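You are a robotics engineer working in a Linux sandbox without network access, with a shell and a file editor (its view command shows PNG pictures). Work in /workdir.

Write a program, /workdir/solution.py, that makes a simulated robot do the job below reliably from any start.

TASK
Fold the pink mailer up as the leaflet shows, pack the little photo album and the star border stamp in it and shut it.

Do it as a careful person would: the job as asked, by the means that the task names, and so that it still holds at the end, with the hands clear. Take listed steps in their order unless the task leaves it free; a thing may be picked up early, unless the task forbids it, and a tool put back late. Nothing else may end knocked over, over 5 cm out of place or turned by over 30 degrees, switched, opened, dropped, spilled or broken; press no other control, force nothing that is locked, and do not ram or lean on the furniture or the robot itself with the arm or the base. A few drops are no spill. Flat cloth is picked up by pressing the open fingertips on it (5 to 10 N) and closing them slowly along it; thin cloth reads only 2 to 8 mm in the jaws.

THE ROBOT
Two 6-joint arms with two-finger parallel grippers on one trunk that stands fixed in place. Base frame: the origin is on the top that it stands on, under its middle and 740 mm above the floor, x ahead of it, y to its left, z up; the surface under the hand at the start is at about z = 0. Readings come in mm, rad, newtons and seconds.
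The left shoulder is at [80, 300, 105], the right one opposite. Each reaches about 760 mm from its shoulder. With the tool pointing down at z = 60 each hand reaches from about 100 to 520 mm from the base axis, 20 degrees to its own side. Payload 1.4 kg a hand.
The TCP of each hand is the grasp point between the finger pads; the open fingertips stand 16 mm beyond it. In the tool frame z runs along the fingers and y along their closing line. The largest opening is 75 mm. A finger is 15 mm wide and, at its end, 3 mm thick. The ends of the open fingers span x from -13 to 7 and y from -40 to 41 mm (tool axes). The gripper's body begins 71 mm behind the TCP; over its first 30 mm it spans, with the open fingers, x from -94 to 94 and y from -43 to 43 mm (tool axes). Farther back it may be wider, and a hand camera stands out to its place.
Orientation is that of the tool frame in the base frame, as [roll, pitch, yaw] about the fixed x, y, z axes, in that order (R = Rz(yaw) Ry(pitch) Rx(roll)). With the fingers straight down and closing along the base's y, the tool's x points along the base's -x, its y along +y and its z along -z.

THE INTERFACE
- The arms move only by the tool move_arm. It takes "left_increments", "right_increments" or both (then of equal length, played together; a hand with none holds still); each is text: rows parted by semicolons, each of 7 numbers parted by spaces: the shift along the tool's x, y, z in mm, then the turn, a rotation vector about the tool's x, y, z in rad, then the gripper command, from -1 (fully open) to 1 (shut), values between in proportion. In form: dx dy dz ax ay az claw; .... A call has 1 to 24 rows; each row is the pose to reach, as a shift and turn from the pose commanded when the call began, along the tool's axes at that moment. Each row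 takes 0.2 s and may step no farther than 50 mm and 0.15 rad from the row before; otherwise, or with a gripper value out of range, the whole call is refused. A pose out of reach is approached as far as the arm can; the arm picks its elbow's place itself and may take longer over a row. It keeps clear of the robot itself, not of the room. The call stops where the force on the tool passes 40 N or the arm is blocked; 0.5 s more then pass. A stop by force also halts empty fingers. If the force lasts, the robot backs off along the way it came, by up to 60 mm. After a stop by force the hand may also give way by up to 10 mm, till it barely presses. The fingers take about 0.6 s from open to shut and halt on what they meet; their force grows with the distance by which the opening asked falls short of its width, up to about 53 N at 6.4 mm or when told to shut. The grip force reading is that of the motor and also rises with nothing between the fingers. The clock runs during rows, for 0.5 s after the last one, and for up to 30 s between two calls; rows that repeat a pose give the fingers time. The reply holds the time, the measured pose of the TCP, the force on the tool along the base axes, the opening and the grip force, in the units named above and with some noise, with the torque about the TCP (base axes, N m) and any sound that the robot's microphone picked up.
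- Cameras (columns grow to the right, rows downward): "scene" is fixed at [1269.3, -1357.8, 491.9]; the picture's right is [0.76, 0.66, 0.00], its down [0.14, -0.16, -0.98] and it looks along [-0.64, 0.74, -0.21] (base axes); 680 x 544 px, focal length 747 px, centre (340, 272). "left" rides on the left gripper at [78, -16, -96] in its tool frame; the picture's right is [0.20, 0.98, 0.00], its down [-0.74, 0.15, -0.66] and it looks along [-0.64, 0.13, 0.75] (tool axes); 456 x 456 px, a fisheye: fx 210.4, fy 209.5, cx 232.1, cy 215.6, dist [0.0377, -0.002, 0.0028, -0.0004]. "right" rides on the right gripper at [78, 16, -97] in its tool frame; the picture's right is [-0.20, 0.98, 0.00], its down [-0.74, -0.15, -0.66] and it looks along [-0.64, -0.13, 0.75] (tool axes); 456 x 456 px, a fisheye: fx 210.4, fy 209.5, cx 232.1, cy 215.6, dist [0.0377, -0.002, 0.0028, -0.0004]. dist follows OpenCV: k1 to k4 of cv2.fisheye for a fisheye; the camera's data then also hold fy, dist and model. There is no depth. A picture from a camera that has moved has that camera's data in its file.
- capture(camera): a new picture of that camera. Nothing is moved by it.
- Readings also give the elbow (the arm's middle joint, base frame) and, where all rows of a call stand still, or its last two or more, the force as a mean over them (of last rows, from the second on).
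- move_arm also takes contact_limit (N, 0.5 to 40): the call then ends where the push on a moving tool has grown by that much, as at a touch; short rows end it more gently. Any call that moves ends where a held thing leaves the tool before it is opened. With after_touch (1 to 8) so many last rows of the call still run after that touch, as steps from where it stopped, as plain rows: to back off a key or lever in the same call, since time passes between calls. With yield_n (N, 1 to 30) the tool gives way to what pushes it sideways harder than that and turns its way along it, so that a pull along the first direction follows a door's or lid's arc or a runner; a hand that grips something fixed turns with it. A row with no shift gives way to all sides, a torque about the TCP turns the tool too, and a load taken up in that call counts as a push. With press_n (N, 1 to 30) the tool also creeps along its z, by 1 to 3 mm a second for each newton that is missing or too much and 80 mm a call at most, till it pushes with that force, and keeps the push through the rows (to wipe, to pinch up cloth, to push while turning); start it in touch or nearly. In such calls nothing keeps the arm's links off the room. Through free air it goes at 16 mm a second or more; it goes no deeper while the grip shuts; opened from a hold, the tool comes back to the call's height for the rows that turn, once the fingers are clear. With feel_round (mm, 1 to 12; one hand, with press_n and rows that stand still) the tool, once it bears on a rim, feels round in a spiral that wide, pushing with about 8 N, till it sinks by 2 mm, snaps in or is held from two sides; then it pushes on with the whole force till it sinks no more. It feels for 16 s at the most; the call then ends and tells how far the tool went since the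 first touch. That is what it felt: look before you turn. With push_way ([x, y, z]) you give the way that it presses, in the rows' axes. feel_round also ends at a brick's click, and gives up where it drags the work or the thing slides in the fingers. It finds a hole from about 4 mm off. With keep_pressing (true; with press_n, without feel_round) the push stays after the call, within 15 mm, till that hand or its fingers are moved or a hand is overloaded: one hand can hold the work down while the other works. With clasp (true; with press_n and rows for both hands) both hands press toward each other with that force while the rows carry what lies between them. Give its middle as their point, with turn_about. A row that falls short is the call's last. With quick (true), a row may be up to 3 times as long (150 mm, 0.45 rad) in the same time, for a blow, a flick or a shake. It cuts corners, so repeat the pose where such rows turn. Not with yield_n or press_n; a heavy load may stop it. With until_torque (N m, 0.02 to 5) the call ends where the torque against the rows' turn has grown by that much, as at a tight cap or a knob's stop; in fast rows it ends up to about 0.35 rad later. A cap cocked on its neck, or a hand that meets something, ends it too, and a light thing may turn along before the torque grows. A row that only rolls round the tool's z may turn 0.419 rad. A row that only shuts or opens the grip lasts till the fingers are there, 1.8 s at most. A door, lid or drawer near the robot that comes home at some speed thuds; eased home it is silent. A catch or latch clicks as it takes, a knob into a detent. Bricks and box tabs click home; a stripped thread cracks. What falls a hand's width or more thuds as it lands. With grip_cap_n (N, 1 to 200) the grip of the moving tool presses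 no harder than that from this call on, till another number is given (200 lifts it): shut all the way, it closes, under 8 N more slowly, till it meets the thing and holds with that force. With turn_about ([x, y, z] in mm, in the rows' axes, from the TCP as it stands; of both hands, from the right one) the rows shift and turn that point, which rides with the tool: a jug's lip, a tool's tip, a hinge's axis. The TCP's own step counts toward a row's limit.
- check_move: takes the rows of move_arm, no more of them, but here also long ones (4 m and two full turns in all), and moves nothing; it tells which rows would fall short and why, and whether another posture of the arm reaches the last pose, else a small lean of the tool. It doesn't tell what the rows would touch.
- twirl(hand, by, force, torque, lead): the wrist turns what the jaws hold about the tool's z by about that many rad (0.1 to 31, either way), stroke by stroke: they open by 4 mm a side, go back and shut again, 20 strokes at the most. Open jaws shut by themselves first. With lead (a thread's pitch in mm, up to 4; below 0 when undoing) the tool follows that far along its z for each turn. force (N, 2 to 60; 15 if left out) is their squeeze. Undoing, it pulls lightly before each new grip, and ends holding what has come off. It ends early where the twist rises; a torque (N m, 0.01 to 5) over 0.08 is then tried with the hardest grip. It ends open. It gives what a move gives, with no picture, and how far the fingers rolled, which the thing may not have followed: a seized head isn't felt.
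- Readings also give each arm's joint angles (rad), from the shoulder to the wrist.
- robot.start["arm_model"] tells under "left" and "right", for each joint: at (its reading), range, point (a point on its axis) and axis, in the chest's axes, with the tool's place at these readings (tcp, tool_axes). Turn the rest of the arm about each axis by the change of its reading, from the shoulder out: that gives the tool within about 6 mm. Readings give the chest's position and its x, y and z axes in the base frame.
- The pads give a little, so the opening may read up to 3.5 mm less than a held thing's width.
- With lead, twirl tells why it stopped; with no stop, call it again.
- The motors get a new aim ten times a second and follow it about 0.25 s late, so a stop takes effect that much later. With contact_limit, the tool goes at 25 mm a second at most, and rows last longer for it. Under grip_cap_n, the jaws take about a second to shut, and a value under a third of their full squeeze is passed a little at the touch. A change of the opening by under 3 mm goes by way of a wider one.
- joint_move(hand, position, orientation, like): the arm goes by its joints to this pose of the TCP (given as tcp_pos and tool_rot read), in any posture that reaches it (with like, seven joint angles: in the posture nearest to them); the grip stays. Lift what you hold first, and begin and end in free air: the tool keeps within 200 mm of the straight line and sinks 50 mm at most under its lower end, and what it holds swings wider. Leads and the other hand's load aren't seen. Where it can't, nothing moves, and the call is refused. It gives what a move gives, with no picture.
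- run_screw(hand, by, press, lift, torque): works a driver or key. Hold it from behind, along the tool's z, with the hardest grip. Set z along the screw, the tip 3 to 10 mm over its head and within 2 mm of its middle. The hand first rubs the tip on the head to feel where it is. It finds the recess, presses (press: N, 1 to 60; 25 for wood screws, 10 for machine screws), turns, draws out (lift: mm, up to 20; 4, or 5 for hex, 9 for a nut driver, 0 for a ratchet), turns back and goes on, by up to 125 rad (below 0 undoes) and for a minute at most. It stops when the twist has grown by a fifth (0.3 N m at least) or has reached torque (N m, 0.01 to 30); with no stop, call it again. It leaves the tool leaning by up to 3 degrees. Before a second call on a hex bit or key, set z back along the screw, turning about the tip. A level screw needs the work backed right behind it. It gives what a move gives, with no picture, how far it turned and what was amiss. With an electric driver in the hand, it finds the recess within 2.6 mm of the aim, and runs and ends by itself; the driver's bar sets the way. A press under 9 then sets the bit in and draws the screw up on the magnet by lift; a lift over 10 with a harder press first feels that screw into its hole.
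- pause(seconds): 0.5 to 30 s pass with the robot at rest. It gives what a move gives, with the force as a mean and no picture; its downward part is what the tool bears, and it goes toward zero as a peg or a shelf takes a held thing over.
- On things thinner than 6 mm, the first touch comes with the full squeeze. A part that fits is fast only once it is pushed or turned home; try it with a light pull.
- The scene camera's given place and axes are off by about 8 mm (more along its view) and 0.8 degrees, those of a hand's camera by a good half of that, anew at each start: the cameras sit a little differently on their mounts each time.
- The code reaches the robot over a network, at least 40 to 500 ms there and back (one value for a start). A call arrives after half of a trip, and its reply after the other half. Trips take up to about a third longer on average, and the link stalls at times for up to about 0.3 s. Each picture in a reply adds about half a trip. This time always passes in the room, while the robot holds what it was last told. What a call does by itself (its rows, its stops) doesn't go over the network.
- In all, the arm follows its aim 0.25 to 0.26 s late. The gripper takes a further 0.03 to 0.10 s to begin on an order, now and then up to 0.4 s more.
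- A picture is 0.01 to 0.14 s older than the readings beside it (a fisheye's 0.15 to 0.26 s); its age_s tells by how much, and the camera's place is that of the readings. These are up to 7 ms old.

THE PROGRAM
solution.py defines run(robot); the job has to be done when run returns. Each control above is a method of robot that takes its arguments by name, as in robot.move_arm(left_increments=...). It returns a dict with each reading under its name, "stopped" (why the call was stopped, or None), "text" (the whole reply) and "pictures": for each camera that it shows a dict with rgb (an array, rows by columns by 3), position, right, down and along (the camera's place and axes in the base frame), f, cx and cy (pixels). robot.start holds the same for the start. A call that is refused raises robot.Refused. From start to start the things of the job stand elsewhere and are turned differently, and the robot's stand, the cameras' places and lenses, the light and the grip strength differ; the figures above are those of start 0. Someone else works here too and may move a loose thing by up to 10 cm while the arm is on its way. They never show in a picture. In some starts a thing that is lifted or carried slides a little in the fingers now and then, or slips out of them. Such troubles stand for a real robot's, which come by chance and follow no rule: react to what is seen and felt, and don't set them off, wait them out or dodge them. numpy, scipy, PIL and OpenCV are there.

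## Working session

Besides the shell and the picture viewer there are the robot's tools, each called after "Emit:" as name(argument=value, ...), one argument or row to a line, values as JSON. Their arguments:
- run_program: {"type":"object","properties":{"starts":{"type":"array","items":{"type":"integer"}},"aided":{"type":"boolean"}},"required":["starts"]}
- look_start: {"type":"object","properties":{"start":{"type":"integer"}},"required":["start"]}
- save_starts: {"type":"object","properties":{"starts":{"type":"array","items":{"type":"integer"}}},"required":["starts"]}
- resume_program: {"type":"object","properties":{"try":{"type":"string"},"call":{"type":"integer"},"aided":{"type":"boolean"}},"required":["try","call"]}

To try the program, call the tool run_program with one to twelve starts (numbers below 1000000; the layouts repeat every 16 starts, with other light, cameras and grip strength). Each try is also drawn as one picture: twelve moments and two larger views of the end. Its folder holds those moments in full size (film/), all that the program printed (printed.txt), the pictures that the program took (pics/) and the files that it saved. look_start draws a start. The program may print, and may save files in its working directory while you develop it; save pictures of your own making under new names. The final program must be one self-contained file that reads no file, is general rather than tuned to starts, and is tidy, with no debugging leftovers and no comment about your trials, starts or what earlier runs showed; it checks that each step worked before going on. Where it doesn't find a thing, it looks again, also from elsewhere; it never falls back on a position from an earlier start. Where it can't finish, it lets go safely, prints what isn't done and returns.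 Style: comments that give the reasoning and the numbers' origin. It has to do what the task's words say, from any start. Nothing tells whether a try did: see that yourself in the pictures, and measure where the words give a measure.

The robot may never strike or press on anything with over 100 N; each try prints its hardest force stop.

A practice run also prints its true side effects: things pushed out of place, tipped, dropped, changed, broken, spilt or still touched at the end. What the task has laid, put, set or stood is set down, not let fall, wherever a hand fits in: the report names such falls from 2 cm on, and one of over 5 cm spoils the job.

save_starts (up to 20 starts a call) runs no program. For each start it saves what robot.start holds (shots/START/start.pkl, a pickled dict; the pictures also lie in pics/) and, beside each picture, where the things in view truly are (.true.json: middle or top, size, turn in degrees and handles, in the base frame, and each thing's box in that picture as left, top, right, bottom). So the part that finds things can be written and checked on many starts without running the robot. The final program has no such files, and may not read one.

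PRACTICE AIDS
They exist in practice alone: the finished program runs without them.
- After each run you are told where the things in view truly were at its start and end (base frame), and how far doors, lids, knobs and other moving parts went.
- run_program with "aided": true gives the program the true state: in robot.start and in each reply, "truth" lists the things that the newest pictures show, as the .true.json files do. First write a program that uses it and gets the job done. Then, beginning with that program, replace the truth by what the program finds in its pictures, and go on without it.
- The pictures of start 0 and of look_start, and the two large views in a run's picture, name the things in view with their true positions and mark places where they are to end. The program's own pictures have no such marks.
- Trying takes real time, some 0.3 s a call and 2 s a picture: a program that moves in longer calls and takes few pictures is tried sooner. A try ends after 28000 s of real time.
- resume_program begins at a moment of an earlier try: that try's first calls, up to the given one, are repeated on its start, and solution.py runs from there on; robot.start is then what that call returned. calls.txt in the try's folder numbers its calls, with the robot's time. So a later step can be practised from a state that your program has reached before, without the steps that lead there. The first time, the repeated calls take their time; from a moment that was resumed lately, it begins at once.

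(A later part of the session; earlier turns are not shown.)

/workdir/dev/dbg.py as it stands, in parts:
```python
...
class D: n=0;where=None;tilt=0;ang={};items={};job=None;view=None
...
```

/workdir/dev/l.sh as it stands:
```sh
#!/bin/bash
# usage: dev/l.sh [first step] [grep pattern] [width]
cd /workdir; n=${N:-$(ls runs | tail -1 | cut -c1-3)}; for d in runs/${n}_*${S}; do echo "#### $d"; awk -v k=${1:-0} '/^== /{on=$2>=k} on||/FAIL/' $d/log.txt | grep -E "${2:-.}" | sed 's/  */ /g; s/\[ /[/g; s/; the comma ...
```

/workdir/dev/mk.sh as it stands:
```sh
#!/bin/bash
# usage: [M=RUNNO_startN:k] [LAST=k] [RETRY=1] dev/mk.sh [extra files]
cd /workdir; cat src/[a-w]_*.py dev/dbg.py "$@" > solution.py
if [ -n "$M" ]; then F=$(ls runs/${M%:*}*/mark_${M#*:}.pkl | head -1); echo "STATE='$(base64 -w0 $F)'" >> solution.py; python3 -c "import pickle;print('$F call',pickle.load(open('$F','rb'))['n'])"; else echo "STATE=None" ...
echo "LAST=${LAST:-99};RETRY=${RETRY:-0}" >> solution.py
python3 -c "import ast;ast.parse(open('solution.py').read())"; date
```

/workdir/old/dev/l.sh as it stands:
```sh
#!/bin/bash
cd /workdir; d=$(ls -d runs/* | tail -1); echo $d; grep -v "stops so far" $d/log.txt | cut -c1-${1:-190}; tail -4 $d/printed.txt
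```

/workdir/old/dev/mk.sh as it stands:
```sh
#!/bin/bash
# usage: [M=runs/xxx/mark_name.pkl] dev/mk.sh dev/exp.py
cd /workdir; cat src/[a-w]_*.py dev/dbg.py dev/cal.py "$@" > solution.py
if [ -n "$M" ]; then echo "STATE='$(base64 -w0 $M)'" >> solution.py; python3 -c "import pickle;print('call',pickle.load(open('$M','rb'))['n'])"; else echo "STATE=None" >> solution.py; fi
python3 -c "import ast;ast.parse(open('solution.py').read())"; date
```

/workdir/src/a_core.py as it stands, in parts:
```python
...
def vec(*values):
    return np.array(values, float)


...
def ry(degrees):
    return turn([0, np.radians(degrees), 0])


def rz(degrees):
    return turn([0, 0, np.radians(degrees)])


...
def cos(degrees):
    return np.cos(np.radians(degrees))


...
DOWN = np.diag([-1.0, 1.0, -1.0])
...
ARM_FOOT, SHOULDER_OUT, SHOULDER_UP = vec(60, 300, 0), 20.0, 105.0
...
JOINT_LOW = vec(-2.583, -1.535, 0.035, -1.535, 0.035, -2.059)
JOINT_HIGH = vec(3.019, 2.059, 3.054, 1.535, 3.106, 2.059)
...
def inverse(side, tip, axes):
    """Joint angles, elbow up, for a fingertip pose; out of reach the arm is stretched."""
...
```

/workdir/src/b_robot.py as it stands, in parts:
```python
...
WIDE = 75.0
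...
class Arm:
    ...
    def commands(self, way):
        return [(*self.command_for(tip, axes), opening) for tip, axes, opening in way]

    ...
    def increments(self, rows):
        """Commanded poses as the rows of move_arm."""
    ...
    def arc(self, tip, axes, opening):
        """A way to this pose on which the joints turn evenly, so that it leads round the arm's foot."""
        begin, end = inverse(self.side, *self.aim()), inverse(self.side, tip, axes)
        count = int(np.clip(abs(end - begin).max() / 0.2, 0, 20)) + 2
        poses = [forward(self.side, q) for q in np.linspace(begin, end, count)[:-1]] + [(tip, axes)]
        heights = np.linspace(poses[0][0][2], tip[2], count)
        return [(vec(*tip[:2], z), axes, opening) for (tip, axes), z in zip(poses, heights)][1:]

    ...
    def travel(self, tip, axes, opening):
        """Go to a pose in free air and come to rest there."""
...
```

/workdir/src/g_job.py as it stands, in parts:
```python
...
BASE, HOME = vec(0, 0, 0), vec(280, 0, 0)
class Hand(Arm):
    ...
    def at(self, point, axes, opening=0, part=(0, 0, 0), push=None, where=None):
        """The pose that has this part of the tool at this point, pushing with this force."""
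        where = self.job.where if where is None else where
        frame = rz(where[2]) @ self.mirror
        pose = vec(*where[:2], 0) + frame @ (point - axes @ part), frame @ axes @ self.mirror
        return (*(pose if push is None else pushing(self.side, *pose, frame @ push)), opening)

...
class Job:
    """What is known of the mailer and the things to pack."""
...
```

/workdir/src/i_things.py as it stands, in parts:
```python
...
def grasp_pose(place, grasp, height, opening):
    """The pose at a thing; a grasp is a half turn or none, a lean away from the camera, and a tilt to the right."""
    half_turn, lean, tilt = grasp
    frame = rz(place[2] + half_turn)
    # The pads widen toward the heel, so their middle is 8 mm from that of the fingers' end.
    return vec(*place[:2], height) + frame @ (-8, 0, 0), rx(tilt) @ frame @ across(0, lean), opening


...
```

Emit:
run_program(
  starts=[57,59,60,61,62,63,64,73],
  aided=true,
)

```text
start 57: the program ran to its end; ended at 997 s after 454 calls; force stops 0; side effects: none; picture: runs/071_start57/film.png
truly, at the start (base frame, mm): pink mailer middle [245.0, 202.0, 2.0], turned 128.0 degrees; little photo album middle [215.0, -214.0, 10.0], turned -5.0 degrees; pink mailer inside top [242.0, 199.0, 3.0], turned 128.0 degrees; star border stamp middle [284.0, 495.0, 11.0], turned -146.0 degrees; pink mailer right inner wall middle [129.0, 352.0, 2.0], turned to 0.0 degrees (shut 90.0, open 0.0); pink mailer right wall top middle [150.0, 325.0, 2.0], turned to 0.0 degrees (shut 90.0, open 0.0); pink mailer right front ear middle [246.0, 342.0, 2.0], turned to -0.0 degrees (shut 90.0, open 0.0); pink mailer right outer wall middle [172.0, 297.0, 2.0], turned to -0.0 degrees (shut 90.0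, open 0.0); pink mailer right back ear middle [109.0, 236.0, 2.0], turned to 0.0 degrees (shut 90.0, open 0.0); pink mailer front wall middle [314.0, 255.0, 2.0], turned to 0.0 degrees (shut 90.0, open 0.0); pink mailer left inner wall middle [360.0, 52.0, 2.0], turned to 0.0 degrees (shut 90.0, open 0.0); pink mailer left wall top middle [339.0, 79.0, 2.0], turned to 0.0 degrees (shut 90.0, open 0.0); pink mailer right lid wing middle [45.0, 175.0, 2.0], turned to 0.0 degrees (shut 90.0, open 0.0); pink mailer left lid wing middle [167.0, 16.0, 2.0], turned to 0.0 degrees (shut 90.0, open 0.0); pink mailer left back ear middle [243.0, 62.0, 2.0], turned to 0.0 degrees (shut 90.0, open 0.0); pink mailer back wall middle [175.0, 148.0, 2.0], turned to -0.0 degrees (shut 90.0, open 0.0)
truly, at the end (base frame, mm): pink mailer middle [263.0, 1.0, 2.0], turned 73.0 degrees; little photo album middle [258.0, 0.0, 13.0], turned 72.0 degrees; star border stamp middle [260.0, -1.0, 34.0], turned 72.0 degrees; pink mailer right wall top middle [288.0, 82.0, 65.0], turned to 86.5 degrees (shut 90.0, open 0.0); pink mailer right outer wall middle [289.0, 85.0, 33.0], turned to 89.6 degrees (shut 90.0, open 0.0); pink mailer left wall top middle [237.0, -81.0, 65.0], turned to 88.0 degrees (shut 90.0, open 0.0); pink mailer left front ear middle [269.0, -90.0, 33.0], turned to 89.5 degrees (shut 90.0, open 0.0); pink mailer right inner wall middle [287.0, 78.0, 34.0], turned to 92.8 degrees (shut 90.0, open 0.0); pink mailer right lid wing middle [284.0, 73.0, 39.0], turned to 94.3 degrees (shut 90.0, open 0.0); pink mailer left outer wall middle [236.0, -84.0, 33.0], turned to 89.6 degrees (shut 90.0, open 0.0); pink mailer left inner wall middle [238.0, -77.0, 34.0], turned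 to 91.3 degrees (shut 90.0, open 0.0); pink mailer left lid wing middle [239.0, -71.0, 39.0], turned to 93.6 degrees (shut 90.0, open 0.0); pink mailer lid middle [262.0, 1.0, 62.0], turned to 91.2 degrees (shut 90.0, open 0.0); pink mailer front wall middle [318.0, -17.0, 33.0], turned to 87.0 degrees (shut 90.0, open 0.0); pink mailer tuck flap middle [314.0, -15.0, 32.0], turned to 88.4 degrees (shut 90.0, open 0.0); pink mailer back wall middle [209.0, 18.0, 33.0], turned to 91.2 degrees (shut 90.0, open 0.0)
truly, parts that move: pink mailer right inner wall turns from 90 (shut) to 0 (open) degrees: 0 at the start, 0 to 109.6 on the way, 92.8 at the end; pink mailer right wall top turns from 90 (shut) to 0 (open) degrees: 0 at the start, -0.3 to 99.3 on the way, 86.5 at the end; pink mailer right front ear turns from 90 (shut) to 0 (open) degrees: -0 at the start, -0 to 150.8 on the way, 89.5 at the end; pink mailer right outer wall turns from 90 (shut) to 0 (open) degrees: -0 at the start, -0 to 90.4 on the way, 89.6 at the end; pink mailer right back ear turns from 90 (shut) to 0 (open) degrees: 0 at the start, -44.2 to 148.7 on the way, 89.5 at the end; pink mailer front wall turns from 90 (shut) to 0 (open) degrees: 0 at the start, -6 to 107.5 on the way, 87 at the end; pink mailer left inner wall turns from 90 (shut) to 0 (open) degrees: 0 at the start, 0 to 114.2 on the way, 91.3 at the end; pink mailer left wall top turns from 90 (shut) to 0 (open) degrees: 0 at the start, 0 to 99.1 on the way, 88 at the end

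start 59: the program ran to its end; ended at 880 s after 448 calls; force stops 0; side effects: none; picture: runs/071_start59/film.png
truly, at the start (base frame, mm): pink mailer middle [224.0, -24.0, 2.0], turned 68.0 degrees; little photo album middle [201.0, -413.0, 10.0], turned 134.0 degrees; pink mailer inside top [220.0, -22.0, 3.0], turned 68.0 degrees; star border stamp middle [283.0, 299.0, 11.0], turned 151.0 degrees; pink mailer right inner wall middle [295.0, 151.0, 2.0], turned to 0.0 degrees (shut 90.0, open 0.0); pink mailer right wall top middle [282.0, 120.0, 2.0], turned to 0.0 degrees (shut 90.0, open 0.0); pink mailer right outer wall middle [269.0, 87.0, 2.0], turned to -0.0 degrees (shut 90.0, open 0.0); pink mailer right front ear middle [345.0, 45.0, 2.0], turned to -0.0 degrees (shut 90.0, open 0.0); pink mailer right back ear middle [185.0, 111.0, 2.0], turned to 0.0 degrees (shut 90.0, open 0.0); pink mailer left inner wall middle [152.0, -199.0, 2.0], turned to 0.0 degrees (shut 90.0, open 0.0); pink mailer left wall top middle [165.0, -167.0, 2.0], turned to 0.0 degrees (shut 90.0, open 0.0); pink mailer left front ear middle [262.0, -158.0, 2.0], turned to -0.0 degrees (shut 90.0, open 0.0); pink mailer right lid wing middle [100.0, 135.0, 2.0], turned to 0.0 degrees (shut 90.0, open 0.0); pink mailer left outer wall middle [178.0, -135.0, 2.0], turned to -0.0 degrees (shut 90.0, open 0.0); pink mailer front wall middle [305.0, -57.0, 2.0], turned to 0.0 degrees (shut 90.0, open 0.0); pink mailer back wall middle [142.0, 10.0, 2.0], turned to -0.0 degrees (shut 90.0, open 0.0)
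truly, at the end (base frame, mm): pink mailer middle [271.0, 8.0, 2.0], turned 75.0 degrees; little photo album middle [270.0, 9.0, 13.0], turned -105.0 degrees; star border stamp middle [270.0, 7.0, 34.0], turned 76.0 degrees; pink mailer right wall top middle [293.0, 90.0, 65.0], turned to 88.5 degrees (shut 90.0, open 0.0); pink mailer right outer wall middle [294.0, 93.0, 33.0], turned to 89.6 degrees (shut 90.0, open 0.0); pink mailer left wall top middle [250.0, -75.0, 64.0], turned to 92.4 degrees (shut 90.0, open 0.0); pink mailer left front ear middle [282.0, -83.0, 33.0], turned to 89.5 degrees (shut 90.0, open 0.0); pink mailer right inner wall middle [292.0, 86.0, 34.0], turned to 90.8 degrees (shut 90.0, open 0.0); pink mailer right lid wing middle [290.0, 81.0, 39.0], turned to 94.6 degrees (shut 90.0, open 0.0); pink mailer left outer wall middle [249.0, -78.0, 33.0], turned to 89.6 degrees (shut 90.0, open 0.0); pink mailer left inner wall middle [251.0, -71.0, 33.0], turned to 87.0 degrees (shut 90.0, open 0.0); pink mailer left lid wing middle [251.0, -65.0, 39.0], turned to 95.0 degrees (shut 90.0, open 0.0); pink mailer lid middle [271.0, 8.0, 62.0], turned to 91.2 degrees (shut 90.0, open 0.0); pink mailer front wall middle [328.0, -7.0, 33.0], turned to 86.8 degrees (shut 90.0, open 0.0); pink mailer tuck flap middle [324.0, -6.0, 32.0], turned to 88.4 degrees (shut 90.0, open 0.0); pink mailer back wall middle [217.0, 22.0, 33.0], turned to 91.2 degrees (shut 90.0, open 0.0)
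truly, parts that move: pink mailer right inner wall turns from 90 (shut) to 0 (open) degrees: 0 at the start, 0 to 114.3 on the way, 90.8 at the end; pink mailer right wall top turns from 90 (shut) to 0 (open) degrees: 0 at the start, -0.4 to 97.8 on the way, 88.5 at the end; pink mailer right outer wall turns from 90 (shut) to 0 (open) degrees: -0 at the start, -0.1 to 90.4 on the way, 89.6 at the end; pink mailer right front ear turns from 90 (shut) to 0 (open) degrees: -0 at the start, -0 to 150.4 on the way, 89.5 at the end; pink mailer right back ear turns from 90 (shut) to 0 (open) degrees: 0 at the start, -32.5 to 148.4 on the way, 89.5 at the end; pink mailer left inner wall turns from 90 (shut) to 0 (open) degrees: 0 at the start, 0 to 108.8 on the way, 87 at the end; pink mailer left wall top turns from 90 (shut) to 0 (open) degrees: 0 at the start, 0 to 99.2 on the way, 92.4 at the end; pink mailer left front ear turns from 90 (shut) to 0 (open) degrees: -0 at the start, -0 to 151.1 on the way, 89.5 at the end

start 60: the program ran to its end; ended at 1021 s after 498 calls; force stops 0; side effects: none; picture: runs/071_start60/film.png
truly, at the start (base frame, mm): pink mailer middle [187.0, 78.0, 2.0], turned 82.0 degrees; little photo album middle [278.0, -270.0, 10.0], turned 125.0 degrees; pink mailer inside top [183.0, 79.0, 3.0], turned 82.0 degrees; star border stamp middle [216.0, 357.0, 11.0], turned -156.0 degrees; pink mailer right front ear middle [288.0, 175.0, 2.0], turned to -0.0 degrees (shut 90.0, open 0.0); pink mailer right inner wall middle [213.0, 265.0, 2.0], turned to 0.0 degrees (shut 90.0, open 0.0); pink mailer right wall top middle [208.0, 232.0, 2.0], turned to 0.0 degrees (shut 90.0, open 0.0); pink mailer right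 outer wall middle [204.0, 197.0, 2.0], turned to -0.0 degrees (shut 90.0, open 0.0); pink mailer front wall middle [274.0, 66.0, 2.0], turned to 0.0 degrees (shut 90.0, open 0.0); pink mailer left front ear middle [258.0, -43.0, 2.0], turned to -0.0 degrees (shut 90.0, open 0.0); pink mailer right back ear middle [116.0, 199.0, 2.0], turned to 0.0 degrees (shut 90.0, open 0.0); pink mailer left inner wall middle [162.0, -109.0, 2.0], turned to 0.0 degrees (shut 90.0, open 0.0); pink mailer left wall top middle [166.0, -75.0, 2.0], turned to 0.0 degrees (shut 90.0, open 0.0); pink mailer left outer wall middle [171.0, -41.0, 2.0], turned to -0.0 degrees (shut 90.0, open 0.0); pink mailer back wall middle [100.0, 90.0, 2.0], turned to -0.0 degrees (shut 90.0, open 0.0); pink mailer right lid wing middle [28.0, 201.0, 2.0], turned to 0.0 degrees (shut 90.0, open 0.0)
truly, at the end (base frame, mm): pink mailer middle [265.0, 1.0, 2.0], turned 72.0 degrees; little photo album middle [265.0, 1.0, 13.0], turned -107.0 degrees; star border stamp middle [263.0, 1.0, 34.0], turned 72.0 degrees; pink mailer right wall top middle [291.0, 83.0, 65.0], turned to 89.4 degrees (shut 90.0, open 0.0); pink mailer left wall top middle [239.0, -80.0, 65.0], turned to 87.2 degrees (shut 90.0, open 0.0); pink mailer right outer wall middle [292.0, 86.0, 33.0], turned to 89.6 degrees (shut 90.0, open 0.0); pink mailer right lid wing middle [287.0, 74.0, 39.0], turned to 93.7 degrees (shut 90.0, open 0.0); pink mailer left outer wall middle [238.0, -83.0, 33.0], turned to 89.6 degrees (shut 90.0, open 0.0); pink mailer left inner wall middle [240.0, -76.0, 34.0], turned to 92.1 degrees (shut 90.0, open 0.0); pink mailer left lid wing middle [241.0, -70.0, 39.0], turned to 94.1 degrees (shut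 90.0, open 0.0); pink mailer lid middle [264.0, 2.0, 62.0], turned to 91.4 degrees (shut 90.0, open 0.0); pink mailer front wall middle [320.0, -16.0, 33.0], turned to 86.8 degrees (shut 90.0, open 0.0); pink mailer tuck flap middle [316.0, -15.0, 32.0], turned to 88.2 degrees (shut 90.0, open 0.0); pink mailer back wall middle [211.0, 18.0, 33.0], turned to 91.0 degrees (shut 90.0, open 0.0)
truly, parts that move: pink mailer right front ear turns from 90 (shut) to 0 (open) degrees: -0 at the start, -0 to 149.7 on the way, 89.5 at the end; pink mailer right inner wall turns from 90 (shut) to 0 (open) degrees: 0 at the start, -0.1 to 108.9 on the way, 89.9 at the end; pink mailer right wall top turns from 90 (shut) to 0 (open) degrees: 0 at the start, -0.3 to 98.8 on the way, 89.4 at the end; pink mailer right outer wall turns from 90 (shut) to 0 (open) degrees: -0 at the start, -0 to 90.4 on the way, 89.6 at the end; pink mailer front wall turns from 90 (shut) to 0 (open) degrees: 0 at the start, -4.1 to 107.7 on the way, 86.8 at the end; pink mailer left front ear turns from 90 (shut) to 0 (open) degrees: -0 at the start, -0 to 149.7 on the way, 89.5 at the end; pink mailer right back ear turns from 90 (shut) to 0 (open) degrees: 0 at the start, -31.1 to 147.4 on the way, 89.5 at the end; pink mailer left inner wall turns from 90 (shut) to 0 (open) degrees: 0 at the start, 0 to 114.5 on the way, 92.1 at the end

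start 61: the program ran to its end; ended at 1015 s after 472 calls; force stops 0; side effects: none; picture: runs/071_start61/film.png
truly, at the start (base frame, mm): pink mailer middle [271.0, 178.0, 2.0], turned 76.0 degrees; little photo album middle [266.0, -150.0, 10.0], turned -7.0 degrees; pink mailer inside top [267.0, 179.0, 3.0], turned 76.0 degrees; star border stamp middle [58.0, 536.0, 11.0], turned -148.0 degrees; pink mailer right front ear middle [382.0, 264.0, 2.0], turned to -0.0 degrees (shut 90.0, open 0.0); pink mailer right wall top middle [308.0, 328.0, 2.0], turned to 0.0 degrees (shut 90.0, open 0.0); pink mailer right outer wall middle [300.0, 294.0, 2.0], turned to -0.0 degrees (shut 90.0, open 0.0); pink mailer right inner wall middle [316.0, 362.0, 2.0], turned to 0.0 degrees (shut 90.0, open 0.0); pink mailer front wall middle [356.0, 157.0, 2.0], turned to -0.0 degrees (shut 90.0, open 0.0); pink mailer right back ear middle [213.0, 305.0, 2.0], turned to 0.0 degrees (shut 90.0, open 0.0); pink mailer back wall middle [186.0, 199.0, 2.0], turned to -0.0 degrees (shut 90.0, open 0.0); pink mailer left front ear middle [329.0, 50.0, 2.0], turned to -0.0 degrees (shut 90.0, open 0.0); pink mailer right lid wing middle [125.0, 317.0, 2.0], turned to 0.0 degrees (shut 90.0, open 0.0); pink mailer left outer wall middle [243.0, 61.0, 2.0], turned to -0.0 degrees (shut 90.0, open 0.0); pink mailer lid middle [102.0, 219.0, 2.0], turned to -0.0 degrees (shut 90.0, open 0.0); pink mailer left back ear middle [161.0, 92.0, 2.0], turned to 0.0 degrees (shut 90.0, open 0.0)
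truly, at the end (base frame, mm): pink mailer middle [270.0, -3.0, 2.0], turned 72.0 degrees; little photo album middle [266.0, -1.0, 13.0], turned 72.0 degrees; star border stamp middle [269.0, -4.0, 34.0], turned 72.0 degrees; pink mailer right wall top middle [296.0, 78.0, 64.0], turned to 93.6 degrees (shut 90.0, open 0.0); pink mailer right outer wall middle [297.0, 81.0, 33.0], turned to 89.6 degrees (shut 90.0, open 0.0); pink mailer left wall top middle [243.0, -84.0, 65.0], turned to 88.5 degrees (shut 90.0, open 0.0); pink mailer left front ear middle [274.0, -94.0, 33.0], turned to 89.5 degrees (shut 90.0, open 0.0); pink mailer right lid wing middle [292.0, 68.0, 39.0], turned to 96.6 degrees (shut 90.0, open 0.0); pink mailer left outer wall middle [242.0, -87.0, 33.0], turned to 89.6 degrees (shut 90.0, open 0.0); pink mailer left inner wall middle [244.0, -80.0, 34.0], turned to 90.9 degrees (shut 90.0, open 0.0); pink mailer left lid wing middle [246.0, -73.0, 39.0], turned to 95.6 degrees (shut 90.0, open 0.0); pink mailer lid middle [269.0, -3.0, 62.0], turned to 91.2 degrees (shut 90.0, open 0.0); pink mailer front wall middle [325.0, -21.0, 33.0], turned to 87.2 degrees (shut 90.0, open 0.0); pink mailer tuck flap middle [321.0, -19.0, 32.0], turned to 88.4 degrees (shut 90.0, open 0.0); pink mailer back wall middle [217.0, 15.0, 33.0], turned to 91.2 degrees (shut 90.0, open 0.0)
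truly, parts that move: pink mailer right front ear turns from 90 (shut) to 0 (open) degrees: -0 at the start, -0 to 154.2 on the way, 89.6 at the end; pink mailer right wall top turns from 90 (shut) to 0 (open) degrees: 0 at the start, -0.3 to 99.1 on the way, 93.6 at the end; pink mailer right outer wall turns from 90 (shut) to 0 (open) degrees: -0 at the start, -0 to 90.4 on the way, 89.6 at the end; pink mailer right inner wall turns from 90 (shut) to 0 (open) degrees: 0 at the start, 0 to 108.7 on the way, 85.7 at the end; pink mailer front wall turns from 90 (shut) to 0 (open) degrees: -0 at the start, -4 to 107.6 on the way, 87.2 at the end; pink mailer right back ear turns from 90 (shut) to 0 (open) degrees: 0 at the start, -31.1 to 148.8 on the way, 89.5 at the end; pink mailer back wall turns from 90 (shut) to 0 (open) degrees: -0 at the start, -0 to 148.9 on the way, 91.2 at the end; pink mailer left front ear turns from 90 (shut) to 0 (open) degrees: -0 at the start, -0 to 145.9 on the way, 89.5 at the end

start 62: the program ran to its end; ended at 1004 s after 529 calls; force stops 0; side effects: none; picture: runs/071_start62/film.png
truly, at the start (base frame, mm): pink mailer middle [237.0, 231.0, 2.0], turned 73.0 degrees; little photo album middle [293.0, -120.0, 10.0], turned 34.0 degrees; pink mailer inside top [233.0, 232.0, 3.0], turned 73.0 degrees; star border stamp middle [158.0, 500.0, 11.0], turned 0.0 degrees; pink mailer right front ear middle [353.0, 310.0, 2.0], turned to -0.0 degrees (shut 90.0, open 0.0); pink mailer front wall middle [321.0, 204.0, 2.0], turned to 0.0 degrees (shut 90.0, open 0.0); pink mailer right outer wall middle [273.0, 345.0, 2.0], turned to -0.0 degrees (shut 90.0, open 0.0); pink mailer right wall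 top middle [283.0, 378.0, 2.0], turned to 0.0 degrees (shut 90.0, open 0.0); pink mailer right inner wall middle [294.0, 411.0, 2.0], turned to 0.0 degrees (shut 90.0, open 0.0); pink mailer right back ear middle [187.0, 361.0, 2.0], turned to 0.0 degrees (shut 90.0, open 0.0); pink mailer left front ear middle [287.0, 100.0, 2.0], turned to -0.0 degrees (shut 90.0, open 0.0); pink mailer back wall middle [153.0, 257.0, 2.0], turned to -0.0 degrees (shut 90.0, open 0.0); pink mailer left outer wall middle [201.0, 116.0, 2.0], turned to -0.0 degrees (shut 90.0, open 0.0); pink mailer left wall top middle [191.0, 83.0, 2.0], turned to 0.0 degrees (shut 90.0, open 0.0); pink mailer left back ear middle [121.0, 152.0, 2.0], turned to 0.0 degrees (shut 90.0, open 0.0); pink mailer lid middle [71.0, 283.0, 2.0], turned to -0.0 degrees (shut 90.0, open 0.0)
truly, at the end (base frame, mm): pink mailer middle [269.0, 0.0, 2.0], turned 75.0 degrees; little photo album middle [264.0, 1.0, 13.0], turned 75.0 degrees; star border stamp middle [266.0, 0.0, 34.0], turned -105.0 degrees; pink mailer right wall top middle [291.0, 83.0, 64.0], turned to 91.9 degrees (shut 90.0, open 0.0); pink mailer left wall top middle [247.0, -82.0, 64.0], turned to 92.8 degrees (shut 90.0, open 0.0); pink mailer right outer wall middle [292.0, 86.0, 33.0], turned to 89.6 degrees (shut 90.0, open 0.0); pink mailer right lid wing middle [288.0, 73.0, 39.0], turned to 93.8 degrees (shut 90.0, open 0.0); pink mailer left outer wall middle [246.0, -85.0, 33.0], turned to 89.6 degrees (shut 90.0, open 0.0); pink mailer left inner wall middle [248.0, -78.0, 33.0], turned to 86.6 degrees (shut 90.0, open 0.0); pink mailer left lid wing middle [249.0, -72.0, 39.0], turned to 95.1 degrees (shut 90.0, open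 0.0); pink mailer front wall middle [325.0, -15.0, 33.0], turned to 86.1 degrees (shut 90.0, open 0.0); pink mailer lid middle [269.0, 0.0, 62.0], turned to 91.2 degrees (shut 90.0, open 0.0); pink mailer tuck flap middle [321.0, -14.0, 32.0], turned to 88.3 degrees (shut 90.0, open 0.0); pink mailer back wall middle [215.0, 15.0, 33.0], turned to 91.2 degrees (shut 90.0, open 0.0)
truly, parts that move: pink mailer right front ear turns from 90 (shut) to 0 (open) degrees: -0 at the start, -0 to 149.5 on the way, 89.5 at the end; pink mailer front wall turns from 90 (shut) to 0 (open) degrees: 0 at the start, -5.2 to 107.5 on the way, 86.1 at the end; pink mailer right outer wall turns from 90 (shut) to 0 (open) degrees: -0 at the start, -0.1 to 90.4 on the way, 89.6 at the end; pink mailer right wall top turns from 90 (shut) to 0 (open) degrees: 0 at the start, -0.4 to 99.1 on the way, 91.9 at the end; pink mailer right inner wall turns from 90 (shut) to 0 (open) degrees: 0 at the start, -0.1 to 109.8 on the way, 87.4 at the end; pink mailer right back ear turns from 90 (shut) to 0 (open) degrees: 0 at the start, -38.1 to 150.7 on the way, 89.5 at the end; pink mailer left front ear turns from 90 (shut) to 0 (open) degrees: -0 at the start, -0 to 151.9 on the way, 89.5 at the end; pink mailer back wall turns from 90 (shut) to 0 (open) degrees: -0 at the start, -0.2 to 150.6 on the way, 91.2 at the end
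Trouble: the stamp isn't between the fingers.

start 63: the program ran to its end; ended at 778 s after 431 calls; force stops 0; side effects: none; picture: runs/071_start63/film.png
truly, at the start (base frame, mm): pink mailer middle [238.0, 141.0, 2.0], turned 73.0 degrees; little photo album middle [134.0, -119.0, 10.0], turned 152.0 degrees; pink mailer inside top [234.0, 142.0, 3.0], turned 73.0 degrees; star border stamp middle [252.0, 544.0, 11.0], turned 62.0 degrees; pink mailer right front ear middle [353.0, 221.0, 2.0], turned to -0.0 degrees (shut 90.0, open 0.0); pink mailer right inner wall middle [293.0, 322.0, 2.0], turned to 0.0 degrees (shut 90.0, open 0.0); pink mailer right wall top middle [283.0, 289.0, 2.0], turned to 0.0 degrees (shut 90.0, open 0.0); pink mailer right outer wall middle [273.0, 256.0, 2.0], turned to -0.0 degrees (shut 90.0, open 0.0); pink mailer front wall middle [322.0, 115.0, 2.0], turned to 0.0 degrees (shut 90.0, open 0.0); pink mailer right back ear middle [187.0, 271.0, 2.0], turned to 0.0 degrees (shut 90.0, open 0.0); pink mailer back wall middle [154.0, 166.0, 2.0], turned to -0.0 degrees (shut 90.0, open 0.0); pink mailer right lid wing middle [100.0, 287.0, 2.0], turned to 0.0 degrees (shut 90.0, open 0.0); pink mailer left front ear middle [290.0, 10.0, 2.0], turned to -0.0 degrees (shut 90.0, open 0.0); pink mailer left outer wall middle [204.0, 26.0, 2.0], turned to -0.0 degrees (shut 90.0, open 0.0); pink mailer left inner wall middle [184.0, -41.0, 2.0], turned to 0.0 degrees (shut 90.0, open 0.0); pink mailer lid middle [71.0, 191.0, 2.0], turned to -0.0 degrees (shut 90.0, open 0.0)
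truly, at the end (base frame, mm): pink mailer middle [286.0, -12.0, 2.0], turned 88.0 degrees; little photo album middle [176.0, -275.0, 10.0], turned -2.0 degrees; star border stamp middle [252.0, 544.0, 11.0], turned 62.0 degrees; pink mailer left lid wing middle [220.0, -111.0, 120.0], turned to 1.3 degrees (shut 90.0, open 0.0); pink mailer right lid wing middle [225.0, 90.0, 120.0], turned to 0.2 degrees (shut 90.0, open 0.0); pink mailer left wall top middle [284.0, -98.0, 65.0], turned to 88.2 degrees (shut 90.0, open 0.0); pink mailer right wall top middle [288.0, 73.0, 64.0], turned to 93.6 degrees (shut 90.0, open 0.0); pink mailer left outer wall middle [284.0, -101.0, 33.0], turned to 89.5 degrees (shut 90.0, open 0.0); pink mailer right outer wall middle [288.0, 76.0, 33.0], turned to 89.6 degrees (shut 90.0, open 0.0); pink mailer left inner wall middle [284.0, -94.0, 34.0], turned to 91.1 degrees (shut 90.0, open 0.0); pink mailer right front ear middle [321.0, 72.0, 33.0], turned to 89.5 degrees (shut 90.0, open 0.0); pink mailer left back ear middle [250.0, -97.0, 33.0], turned to 89.5 degrees (shut 90.0, open 0.0); pink mailer right inner wall middle [288.0, 69.0, 33.0], turned to 85.8 degrees (shut 90.0, open 0.0); pink mailer right back ear middle [255.0, 74.0, 33.0], turned to 89.5 degrees (shut 90.0, open 0.0); pink mailer lid middle [222.0, -11.0, 119.0], turned to 0.1 degrees (shut 90.0, open 0.0); pink mailer tuck flap middle [217.0, -10.0, 202.0], turned to 0.0 degrees (shut 90.0, open 0.0)
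truly, parts that move: pink mailer right front ear turns from 90 (shut) to 0 (open) degrees: -0 at the start, -0 to 152.2 on the way, 89.5 at the end; pink mailer right inner wall turns from 90 (shut) to 0 (open) degrees: 0 at the start, 0 to 106.6 on the way, 85.8 at the end; pink mailer right wall top turns from 90 (shut) to 0 (open) degrees: 0 at the start, -0.3 to 99.1 on the way, 93.6 at the end; pink mailer right outer wall turns from 90 (shut) to 0 (open) degrees: -0 at the start, -0 to 90.4 on the way, 89.6 at the end; pink mailer front wall turns from 90 (shut) to 0 (open) degrees: 0 at the start, -4.1 to 107.6 on the way, 87.9 at the end; pink mailer right back ear turns from 90 (shut) to 0 (open) degrees: 0 at the start, -38.6 to 150 on the way, 89.5 at the end; pink mailer back wall turns from 90 (shut) to 0 (open) degrees: -0 at the start, -0.1 to 150.7 on the way, 86.4 at the end; pink mailer right lid wing turns from 90 (shut) to 0 (open) degrees: 0 at the start, 0 to 0.3 on the way, 0.2 at the end
Trouble: the album isn't between the fingers.
Trouble: the hand can't get at it.
Trouble: the hand can't get at it.
Trouble: the hand can't get at it.
Trouble: the hand can't get at it.
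Trouble: the hand can't get at it.
Trouble: the hand can't get at it.
Trouble: the hand can't get at it.

start 64: the program ran to its end; ended at 971 s after 477 calls; force stops 0; side effects: none; picture: runs/071_start64/film.png
truly, at the start (base frame, mm): pink mailer middle [248.0, -33.0, 2.0], turned 71.0 degrees; little photo album middle [157.0, -425.0, 10.0], turned -87.0 degrees; pink mailer inside top [244.0, -32.0, 3.0], turned 71.0 degrees; star border stamp middle [177.0, 250.0, 11.0], turned 84.0 degrees; pink mailer right inner wall middle [310.0, 146.0, 2.0], turned to 0.0 degrees (shut 90.0, open 0.0); pink mailer right wall top middle [298.0, 113.0, 2.0], turned to 0.0 degrees (shut 90.0, open 0.0); pink mailer right outer wall middle [287.0, 80.0, 2.0], turned to -0.0 degrees (shut 90.0, open 0.0); pink mailer right front ear middle [366.0, 42.0, 2.0], turned to -0.0 degrees (shut 90.0, open 0.0); pink mailer right back ear middle [202.0, 99.0, 2.0], turned to 0.0 degrees (shut 90.0, open 0.0); pink mailer right lid wing middle [115.0, 119.0, 2.0], turned to 0.0 degrees (shut 90.0, open 0.0); pink mailer left inner wall middle [186.0, -212.0, 2.0], turned to 0.0 degrees (shut 90.0, open 0.0); pink mailer front wall middle [331.0, -62.0, 2.0], turned to 0.0 degrees (shut 90.0, open 0.0); cream keepsake tray middle [-152.0, -790.0, 13.0], turned 90.0 degrees; pink mailer left wall top middle [197.0, -179.0, 2.0], turned to 0.0 degrees (shut 90.0, open 0.0); pink mailer back wall middle [164.0, -4.0, 2.0], turned to -0.0 degrees (shut 90.0, open 0.0); pink mailer left outer wall middle [208.0, -147.0, 2.0], turned to -0.0 degrees (shut 90.0, open 0.0)
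truly, at the end (base frame, mm): pink mailer middle [266.0, 1.0, 2.0], turned 73.0 degrees; little photo album middle [265.0, 4.0, 13.0], turned 73.0 degrees; star border stamp middle [261.0, -2.0, 34.0], turned 74.0 degrees; pink mailer right wall top middle [291.0, 83.0, 65.0], turned to 85.3 degrees (shut 90.0, open 0.0); pink mailer left wall top middle [242.0, -80.0, 65.0], turned to 87.6 degrees (shut 90.0, open 0.0); pink mailer right outer wall middle [292.0, 86.0, 33.0], turned to 89.6 degrees (shut 90.0, open 0.0); pink mailer right inner wall middle [290.0, 79.0, 34.0], turned to 94.0 degrees (shut 90.0, open 0.0); pink mailer right lid wing middle [287.0, 74.0, 39.0], turned to 93.1 degrees (shut 90.0, open 0.0); pink mailer left outer wall middle [241.0, -84.0, 33.0], turned to 89.6 degrees (shut 90.0, open 0.0); pink mailer left inner wall middle [243.0, -77.0, 34.0], turned to 91.8 degrees (shut 90.0, open 0.0); pink mailer left lid wing middle [244.0, -71.0, 39.0], turned to 94.3 degrees (shut 90.0, open 0.0); pink mailer lid middle [266.0, 1.0, 62.0], turned to 91.2 degrees (shut 90.0, open 0.0); pink mailer front wall middle [321.0, -16.0, 33.0], turned to 87.7 degrees (shut 90.0, open 0.0); pink mailer tuck flap middle [318.0, -14.0, 32.0], turned to 88.4 degrees (shut 90.0, open 0.0); pink mailer back wall middle [213.0, 17.0, 33.0], turned to 91.2 degrees (shut 90.0, open 0.0)
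truly, parts that move: pink mailer right inner wall turns from 90 (shut) to 0 (open) degrees: 0 at the start, 0 to 108.3 on the way, 94 at the end; pink mailer right wall top turns from 90 (shut) to 0 (open) degrees: 0 at the start, -0.3 to 99.3 on the way, 85.3 at the end; pink mailer right outer wall turns from 90 (shut) to 0 (open) degrees: -0 at the start, -0 to 90.4 on the way, 89.6 at the end; pink mailer right front ear turns from 90 (shut) to 0 (open) degrees: -0 at the start, -0 to 146.8 on the way, 89.5 at the end; pink mailer right back ear turns from 90 (shut) to 0 (open) degrees: 0 at the start, -31.6 to 148.2 on the way, 89.5 at the end; pink mailer right lid wing turns from 90 (shut) to 0 (open) degrees: 0 at the start, 0 to 156.7 on the way, 93.1 at the end; pink mailer left inner wall turns from 90 (shut) to 0 (open) degrees: 0 at the start, 0 to 110.5 on the way, 91.8 at the end; pink mailer front wall turns from 90 (shut) to 0 (open) degrees: 0 at the start, -4.9 to 108.5 on the way, 87.7 at the end
Trouble: the album isn't between the fingers.

start 73: the program ran to its end; ended at 938 s after 494 calls; force stops 0; side effects: none; picture: runs/071_start73/film.png
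truly, at the start (base frame, mm): pink mailer middle [245.0, 202.0, 2.0], turned 128.0 degrees; little photo album middle [215.0, -214.0, 10.0], turned -5.0 degrees; pink mailer inside top [242.0, 199.0, 3.0], turned 128.0 degrees; star border stamp middle [284.0, 495.0, 11.0], turned -146.0 degrees; pink mailer right inner wall middle [129.0, 352.0, 2.0], turned to 0.0 degrees (shut 90.0, open 0.0); pink mailer right wall top middle [150.0, 325.0, 2.0], turned to 0.0 degrees (shut 90.0, open 0.0); pink mailer right front ear middle [246.0, 342.0, 2.0], turned to -0.0 degrees (shut 90.0, open 0.0); pink mailer right outer wall middle [172.0, 297.0, 2.0], turned to -0.0 degrees (shut 90.0, open 0.0); pink mailer right back ear middle [109.0, 236.0, 2.0], turned to 0.0 degrees (shut 90.0, open 0.0); pink mailer front wall middle [314.0, 255.0, 2.0], turned to 0.0 degrees (shut 90.0, open 0.0); pink mailer left inner wall middle [360.0, 52.0, 2.0], turned to 0.0 degrees (shut 90.0, open 0.0); pink mailer left wall top middle [339.0, 79.0, 2.0], turned to 0.0 degrees (shut 90.0, open 0.0); pink mailer right lid wing middle [45.0, 175.0, 2.0], turned to 0.0 degrees (shut 90.0, open 0.0); pink mailer left lid wing middle [167.0, 16.0, 2.0], turned to 0.0 degrees (shut 90.0, open 0.0); pink mailer left back ear middle [243.0, 62.0, 2.0], turned to 0.0 degrees (shut 90.0, open 0.0); pink mailer back wall middle [175.0, 148.0, 2.0], turned to -0.0 degrees (shut 90.0, open 0.0)
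truly, at the end (base frame, mm): pink mailer middle [262.0, 0.0, 2.0], turned 73.0 degrees; little photo album middle [258.0, 3.0, 13.0], turned 73.0 degrees; star border stamp middle [258.0, -2.0, 34.0], turned 73.0 degrees; pink mailer right wall top middle [286.0, 82.0, 65.0], turned to 89.3 degrees (shut 90.0, open 0.0); pink mailer right outer wall middle [287.0, 85.0, 33.0], turned to 89.6 degrees (shut 90.0, open 0.0); pink mailer left wall top middle [237.0, -81.0, 65.0], turned to 86.5 degrees (shut 90.0, open 0.0); pink mailer right inner wall middle [285.0, 78.0, 34.0], turned to 90.0 degrees (shut 90.0, open 0.0); pink mailer right lid wing middle [283.0, 73.0, 39.0], turned to 93.9 degrees (shut 90.0, open 0.0); pink mailer left outer wall middle [236.0, -85.0, 33.0], turned to 89.6 degrees (shut 90.0, open 0.0); pink mailer left inner wall middle [238.0, -78.0, 34.0], turned to 92.9 degrees (shut 90.0, open 0.0); pink mailer left lid wing middle [239.0, -71.0, 39.0], turned to 95.0 degrees (shut 90.0, open 0.0); pink mailer lid middle [261.0, 0.0, 62.0], turned to 91.2 degrees (shut 90.0, open 0.0); pink mailer front wall middle [317.0, -17.0, 33.0], turned to 87.5 degrees (shut 90.0, open 0.0); pink mailer tuck flap middle [313.0, -16.0, 32.0], turned to 88.4 degrees (shut 90.0, open 0.0); pink mailer back wall middle [208.0, 16.0, 33.0], turned to 91.2 degrees (shut 90.0, open 0.0)
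truly, parts that move: pink mailer right inner wall turns from 90 (shut) to 0 (open) degrees: 0 at the start, 0 to 113.9 on the way, 90 at the end; pink mailer right wall top turns from 90 (shut) to 0 (open) degrees: 0 at the start, -0.4 to 96.3 on the way, 89.3 at the end; pink mailer right front ear turns from 90 (shut) to 0 (open) degrees: -0 at the start, -0 to 148.6 on the way, 89.5 at the end; pink mailer right outer wall turns from 90 (shut) to 0 (open) degrees: -0 at the start, -0 to 90.4 on the way, 89.6 at the end; pink mailer right back ear turns from 90 (shut) to 0 (open) degrees: 0 at the start, -38.7 to 150.5 on the way, 89.5 at the end; pink mailer front wall turns from 90 (shut) to 0 (open) degrees: 0 at the start, -3.8 to 108.7 on the way, 87.5 at the end; pink mailer left inner wall turns from 90 (shut) to 0 (open) degrees: 0 at the start, 0 to 111.5 on the way, 92.9 at the end; pink mailer left wall top turns from 90 (shut) to 0 (open) degrees: 0 at the start, 0 to 99.2 on the way, 86.5 at the end
```

```bash
cd /workdir && for d in runs/071*; do echo "## $d"; awk '/^== /{on=$2==8} on' $d/log.txt | grep -E "fit|nudge|roll_|click|stopped|BIG" | tail -n +2 | sed 's/  */ /g; s/\[ /[/g; s/\. / /g; s/\.\]/]/g' | sed -E 's/\[-?[0-9.]+ [^]]*\]//g; s/  */ /g' | cut -c1-110; done
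```

```text
## runs/071_start57
[260] fit r s 0.79 B=85 F=88 in-=5 out-=27 top-=-2 | d B=84 F=88 in-=1 out-=28 top-=1
[262] nudge_bac r F g0 B=89 F=88 be-=88 be+=-22 fe-=87 in-=1 out-=28 top-=1 top+=1
[266] fit r s 0.71 B=89 F=88 | d B=89 F=88
[271] roll_over r F g42 fe-=89 in-=40 out-=88 top-=90
 [274] heard: click, click
[283] fit r s 0.69 B=88 F=88 | d B=89 F=88
## runs/071_start59
[254] fit r s 0.80 B=84 F=88 in-=8 out-=28 top-=-4 | d B=83 F=88 in-=1 out-=29 top-=1
[256] nudge_bac r F g0 B=88 F=88 be-=89 be+=-15 fe-=90 in-=1 out-=29 top-=1
[260] fit r s 0.79 B=89 F=88 | d B=88 F=88
[265] roll_over r F g42 in-=31 out-=88 top-=98
 [268] heard: click, click
[277] fit r s 0.74 B=87 F=88 | d B=87 F=88
## runs/071_start60
[277] fit r s 0.76 B=83 F=89 in-=6 out-=27 top-=-3 | d B=82 F=88 in-=1 out-=28 top-=1
[279] nudge_bac r F g0 B=88 F=88 be-=88 be+=-14 fe-=89 in-=1 out-=28 top-=1
[283] fit r s 0.76 B=88 F=89 | d B=88 F=88
[288] roll_over r F g42 in-=44 out-=87 top-=87
 [291] heard: click, click
[300] fit r s 0.72 B=87 F=89 | d B=88 F=88
## runs/071_start61
[280] fit r s 0.73 B=83 F=88 in-=5 out-=27 top-=-1 | d B=82 F=88 in-=1 out-=29 top-=1
[282] nudge_bac r F g0 B=88 F=88 be-=89 be+=-15 fe-=86 in-=1 out-=29 top-=1 top+=1
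[286] fit r s 0.71 B=88 F=88 | d B=88 F=88
[291] roll_over r F g42 fe-=89 in-=41 out-=88 top-=90
 [294] heard: click, click
[303] fit r s 0.69 B=87 F=89 | d B=88 F=88
## runs/071_start62
[307] fit r s 0.79 B=85 F=88 in-=7 out-=28 top-=-3 | d B=84 F=88 in-=1 out-=29 top-=1
[309] nudge_bac r F g0 B=88 F=88 be-=89 be+=-18 fe-=90 in-=1 out-=29 top-=1 top+=1
[313] fit r s 0.76 B=89 F=88 | d B=88 F=88
[318] roll_over r F g42 in-=32 out-=88 top-=98
 [321] heard: click, click
[330] fit r s 0.74 B=88 F=88 | d B=88 F=88
## runs/071_start63
[270] fit r s 0.79 B=83 F=88 in-=7 out-=28 top-=-3 | d B=83 F=88 in-=1 out-=29 top-=1
[272] nudge_bac r F g0 B=88 F=88 be-=88 be+=-19 fe-=89 in-=1 out-=29 top-=1 top+=1
[276] fit r s 0.77 B=88 F=88 | d B=88 F=88
[281] roll_over r F g42 be-=89 in-=34 out-=88 top-=97
 [284] heard: click, click
[293] fit r s 0.77 B=88 F=88 | d B=87 F=88
## runs/071_start64
[255] fit r s 0.74 B=83 F=88 in-=5 out-=28 top-=-3 | d B=83 F=88 in-=1 out-=29 top-=1
[257] nudge_bac r F g0 B=89 F=88 be-=86 be+=-15 fe-=90 in-=1 out-=29 top-=1 top+=1
[261] fit r s 0.69 B=89 F=88 | d B=89 F=88
[266] roll_over r F g43 be-=89 in-=43 out-=87 top-=88
 [269] heard: click, click
[278] fit r s 0.66 B=88 F=88 | d B=88 F=88
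## runs/071_start73
[304] fit r s 0.80 B=83 F=88 in-=5 out-=28 top-=-2 | d B=83 F=88 in-=1 out-=29 top-=1
[306] nudge_bac r F g0 B=88 F=88 be-=89 be+=-19 fe-=87 in-=1 out-=29 top-=1 top+=1
[310] fit r s 0.79 B=88 F=88 | d B=88 F=88
[315] roll_over r F g42 fe-=89 in-=40 out-=88 top-=92
 [318] heard: click, click
[327] fit r s 0.78 B=87 F=88 | d B=86 F=88
```

```bash
cd /workdir && cat > dev/probe.py <<'E'
def run(robot):
    J=D.job=Job(robot);h=J.left
    h.travel(*h.at(ARM_FOOT+(220,0,150),DOWN,where=BASE));R={}
    for r in(95,115,135,160):
      for a in(0,30,60,90,120,150):
        for ht in(0,180):
          for lean in(0,-12,15,30,42):
            for off in(0,38):
              for tilt in(0,17):
                o=off*(1 if cos(a)>-.01 else -1)
                if tilt and a in(0,30,150): continue
                def P(z):
                    p=vec(60+r,300,a)+rz(a)@(o,0,0);t,A,g=grasp_pose(p,(ht,lean,0),z,WIDE);return t,ry(tilt)@A,g
                q=inverse(1,*P(70)[:2])
                if not((JOINT_LOW+.1<q)&(q<JOINT_HIGH-.1)).all(): R[r,a,ht,lean,off,tilt]='J';continue
                t=robot.check_move(**h.increments(h.commands([*h.arc(*P(70)),P(0)])))['text']
                R[r,a,ht,lean,off,tilt]='ok' if 'every row is in reach' in t else t[:300]
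    pickle.dump(R,open('R.pkl','wb'))
E
dev/mk.sh dev/probe.py; N=071 S=t63 dev/l.sh 11 | head -14; N=071 dev/l.sh 0 drawn | grep -B1 drawn
```

```text
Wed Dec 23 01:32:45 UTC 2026
#### runs/071_start63
== 11 pack album call 341 t=654
[344] fit r [279.9 -4.5 0.1] s 0.77 B=86 F=88 | d [1.6 0.1 0.1] B=86 F=88
[348] album 0.82 [243 -297 0] true (247.0, -303.0, 10.0, -1.0, 0)
[351] album 0.82 [242 -296 0] true (247.0, -303.0, 10.0, -1.0, 0)
 [354] BIG feel_down 364 l [0 -1 0] r [2 -5 28]
 [355] BIG feel_down 364 l [1 0 0] r [5 -6 37]
 [355] felt 16.5 r [-49.7 289.1 14.6] err [-3.1 -2.3 8.5] F [4.7 5.8 37.4] gap 74.2
[360] fit r [280 -4.4 0.1] s 0.78 B=86 F=88 | d [1.7 0.2 0 ] B=86 F=88
[363] album 0.59 [175 -271 -1] true (176.0, -275.0, 10.0, -2.0, 0)
 [364] right hand would fall short: row 5 (row 5: the arm would meet the robot's body; short by 62.0 mm and 0.0 rad; no clear posture reaches the last pose from here; it 
 [365] right hand would fall short: row 4, 5 (row 4: the arm would meet the robot's body; short by 10.0 mm and 0.035 rad; no clear posture reaches the last pose from here
 [366] right hand would fall short: row 5 (row 5: the arm would meet the robot's body; short by 62.0 mm and 0.0 rad; no clear posture reaches the last pose from here; it 
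 [367] right hand would fall short: row 4 (row 4: the arm would meet the robot's body; short by 27.0 mm and 0.0 rad; no clear posture reaches the last pose from here; it 
#### runs/071_start62
 [442] drawn [222.9 474.6 175 ] l [-54.3 478.8 81.5] err [-0.7 -2.2 -2 ] F [-0 -0.7 -0.3] gap 49.7
```

Emit:
run_program(
  starts=[63],
  aided=true,
)

```text
start 63: the program ran to its end; ended at 42 s after 373 calls; force stops 0; side effects: none; picture: runs/072_start63/film.png
truly, at the start (base frame, mm): pink mailer middle [238.0, 141.0, 2.0], turned 73.0 degrees; little photo album middle [134.0, -119.0, 10.0], turned 152.0 degrees; pink mailer inside top [234.0, 142.0, 3.0], turned 73.0 degrees; star border stamp middle [252.0, 544.0, 11.0], turned 62.0 degrees; pink mailer right front ear middle [353.0, 221.0, 2.0], turned to -0.0 degrees (shut 90.0, open 0.0); pink mailer right inner wall middle [293.0, 322.0, 2.0], turned to 0.0 degrees (shut 90.0, open 0.0); pink mailer right wall top middle [283.0, 289.0, 2.0], turned to 0.0 degrees (shut 90.0, open 0.0); pink mailer right outer wall middle [273.0, 256.0, 2.0], turned to -0.0 degrees (shut 90.0, open 0.0); pink mailer front wall middle [322.0, 115.0, 2.0], turned to 0.0 degrees (shut 90.0, open 0.0); pink mailer right back ear middle [187.0, 271.0, 2.0], turned to 0.0 degrees (shut 90.0, open 0.0); pink mailer back wall middle [154.0, 166.0, 2.0], turned to -0.0 degrees (shut 90.0, open 0.0); pink mailer right lid wing middle [100.0, 287.0, 2.0], turned to 0.0 degrees (shut 90.0, open 0.0); pink mailer left front ear middle [290.0, 10.0, 2.0], turned to -0.0 degrees (shut 90.0, open 0.0); pink mailer left outer wall middle [204.0, 26.0, 2.0], turned to -0.0 degrees (shut 90.0, open 0.0); pink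 mailer left inner wall middle [184.0, -41.0, 2.0], turned to 0.0 degrees (shut 90.0, open 0.0); pink mailer lid middle [71.0, 191.0, 2.0], turned to -0.0 degrees (shut 90.0, open 0.0)
truly, at the end (base frame, mm): pink mailer middle [238.0, 141.0, 2.0], turned 73.0 degrees; little photo album middle [134.0, -119.0, 10.0], turned 152.0 degrees; pink mailer inside top [234.0, 142.0, 3.0], turned 73.0 degrees; star border stamp middle [252.0, 544.0, 11.0], turned 62.0 degrees; pink mailer right wall top middle [283.0, 289.0, 2.0], turned to 0.0 degrees (shut 90.0, open 0.0); pink mailer right inner wall middle [293.0, 322.0, 2.0], turned to 0.0 degrees (shut 90.0, open 0.0); pink mailer right outer wall middle [273.0, 256.0, 2.0], turned to -0.0 degrees (shut 90.0, open 0.0); pink mailer right back ear middle [187.0, 271.0, 2.0], turned to 0.0 degrees (shut 90.0, open 0.0); pink mailer right front ear middle [353.0, 221.0, 2.0], turned to -0.0 degrees (shut 90.0, open 0.0); pink mailer right lid wing middle [100.0, 287.0, 2.0], turned to 0.0 degrees (shut 90.0, open 0.0); pink mailer back wall middle [154.0, 166.0, 2.0], turned to -0.0 degrees (shut 90.0, open 0.0); pink mailer front wall middle [322.0, 115.0, 2.0], turned to 0.0 degrees (shut 90.0, open 0.0); pink mailer lid middle [71.0, 191.0, 2.0], turned to -0.0 degrees (shut 90.0, open 0.0); pink mailer left outer wall middle [204.0, 26.0, 2.0], turned to -0.0 degrees (shut 90.0, open 0.0); pink mailer left back ear middle [124.0, 60.0, 2.0], turned to 0.0 degrees (shut 90.0, open 0.0); pink mailer left front ear middle [290.0, 10.0, 2.0], turned to -0.0 degrees (shut 90.0, open 0.0)
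truly, parts that move: pink mailer right front ear turns from 90 (shut) to 0 (open) degrees: -0 at the start, -0 to -0 on the way, -0 at the end; pink mailer right inner wall turns from 90 (shut) to 0 (open) degrees: 0 at the start, 0 to 0 on the way, 0 at the end; pink mailer right wall top turns from 90 (shut) to 0 (open) degrees: 0 at the start, 0 to 0 on the way, 0 at the end; pink mailer right outer wall turns from 90 (shut) to 0 (open) degrees: -0 at the start, -0 to -0 on the way, -0 at the end; pink mailer front wall turns from 90 (shut) to 0 (open) degrees: 0 at the start, 0 to 0 on the way, 0 at the end; pink mailer right back ear turns from 90 (shut) to 0 (open) degrees: 0 at the start, 0 to 0 on the way, 0 at the end; pink mailer back wall turns from 90 (shut) to 0 (open) degrees: -0 at the start, -0 to -0 on the way, -0 at the end; pink mailer right lid wing turns from 90 (shut) to 0 (open) degrees: 0 at the start, 0 to 0 on the way, 0 at the end
```

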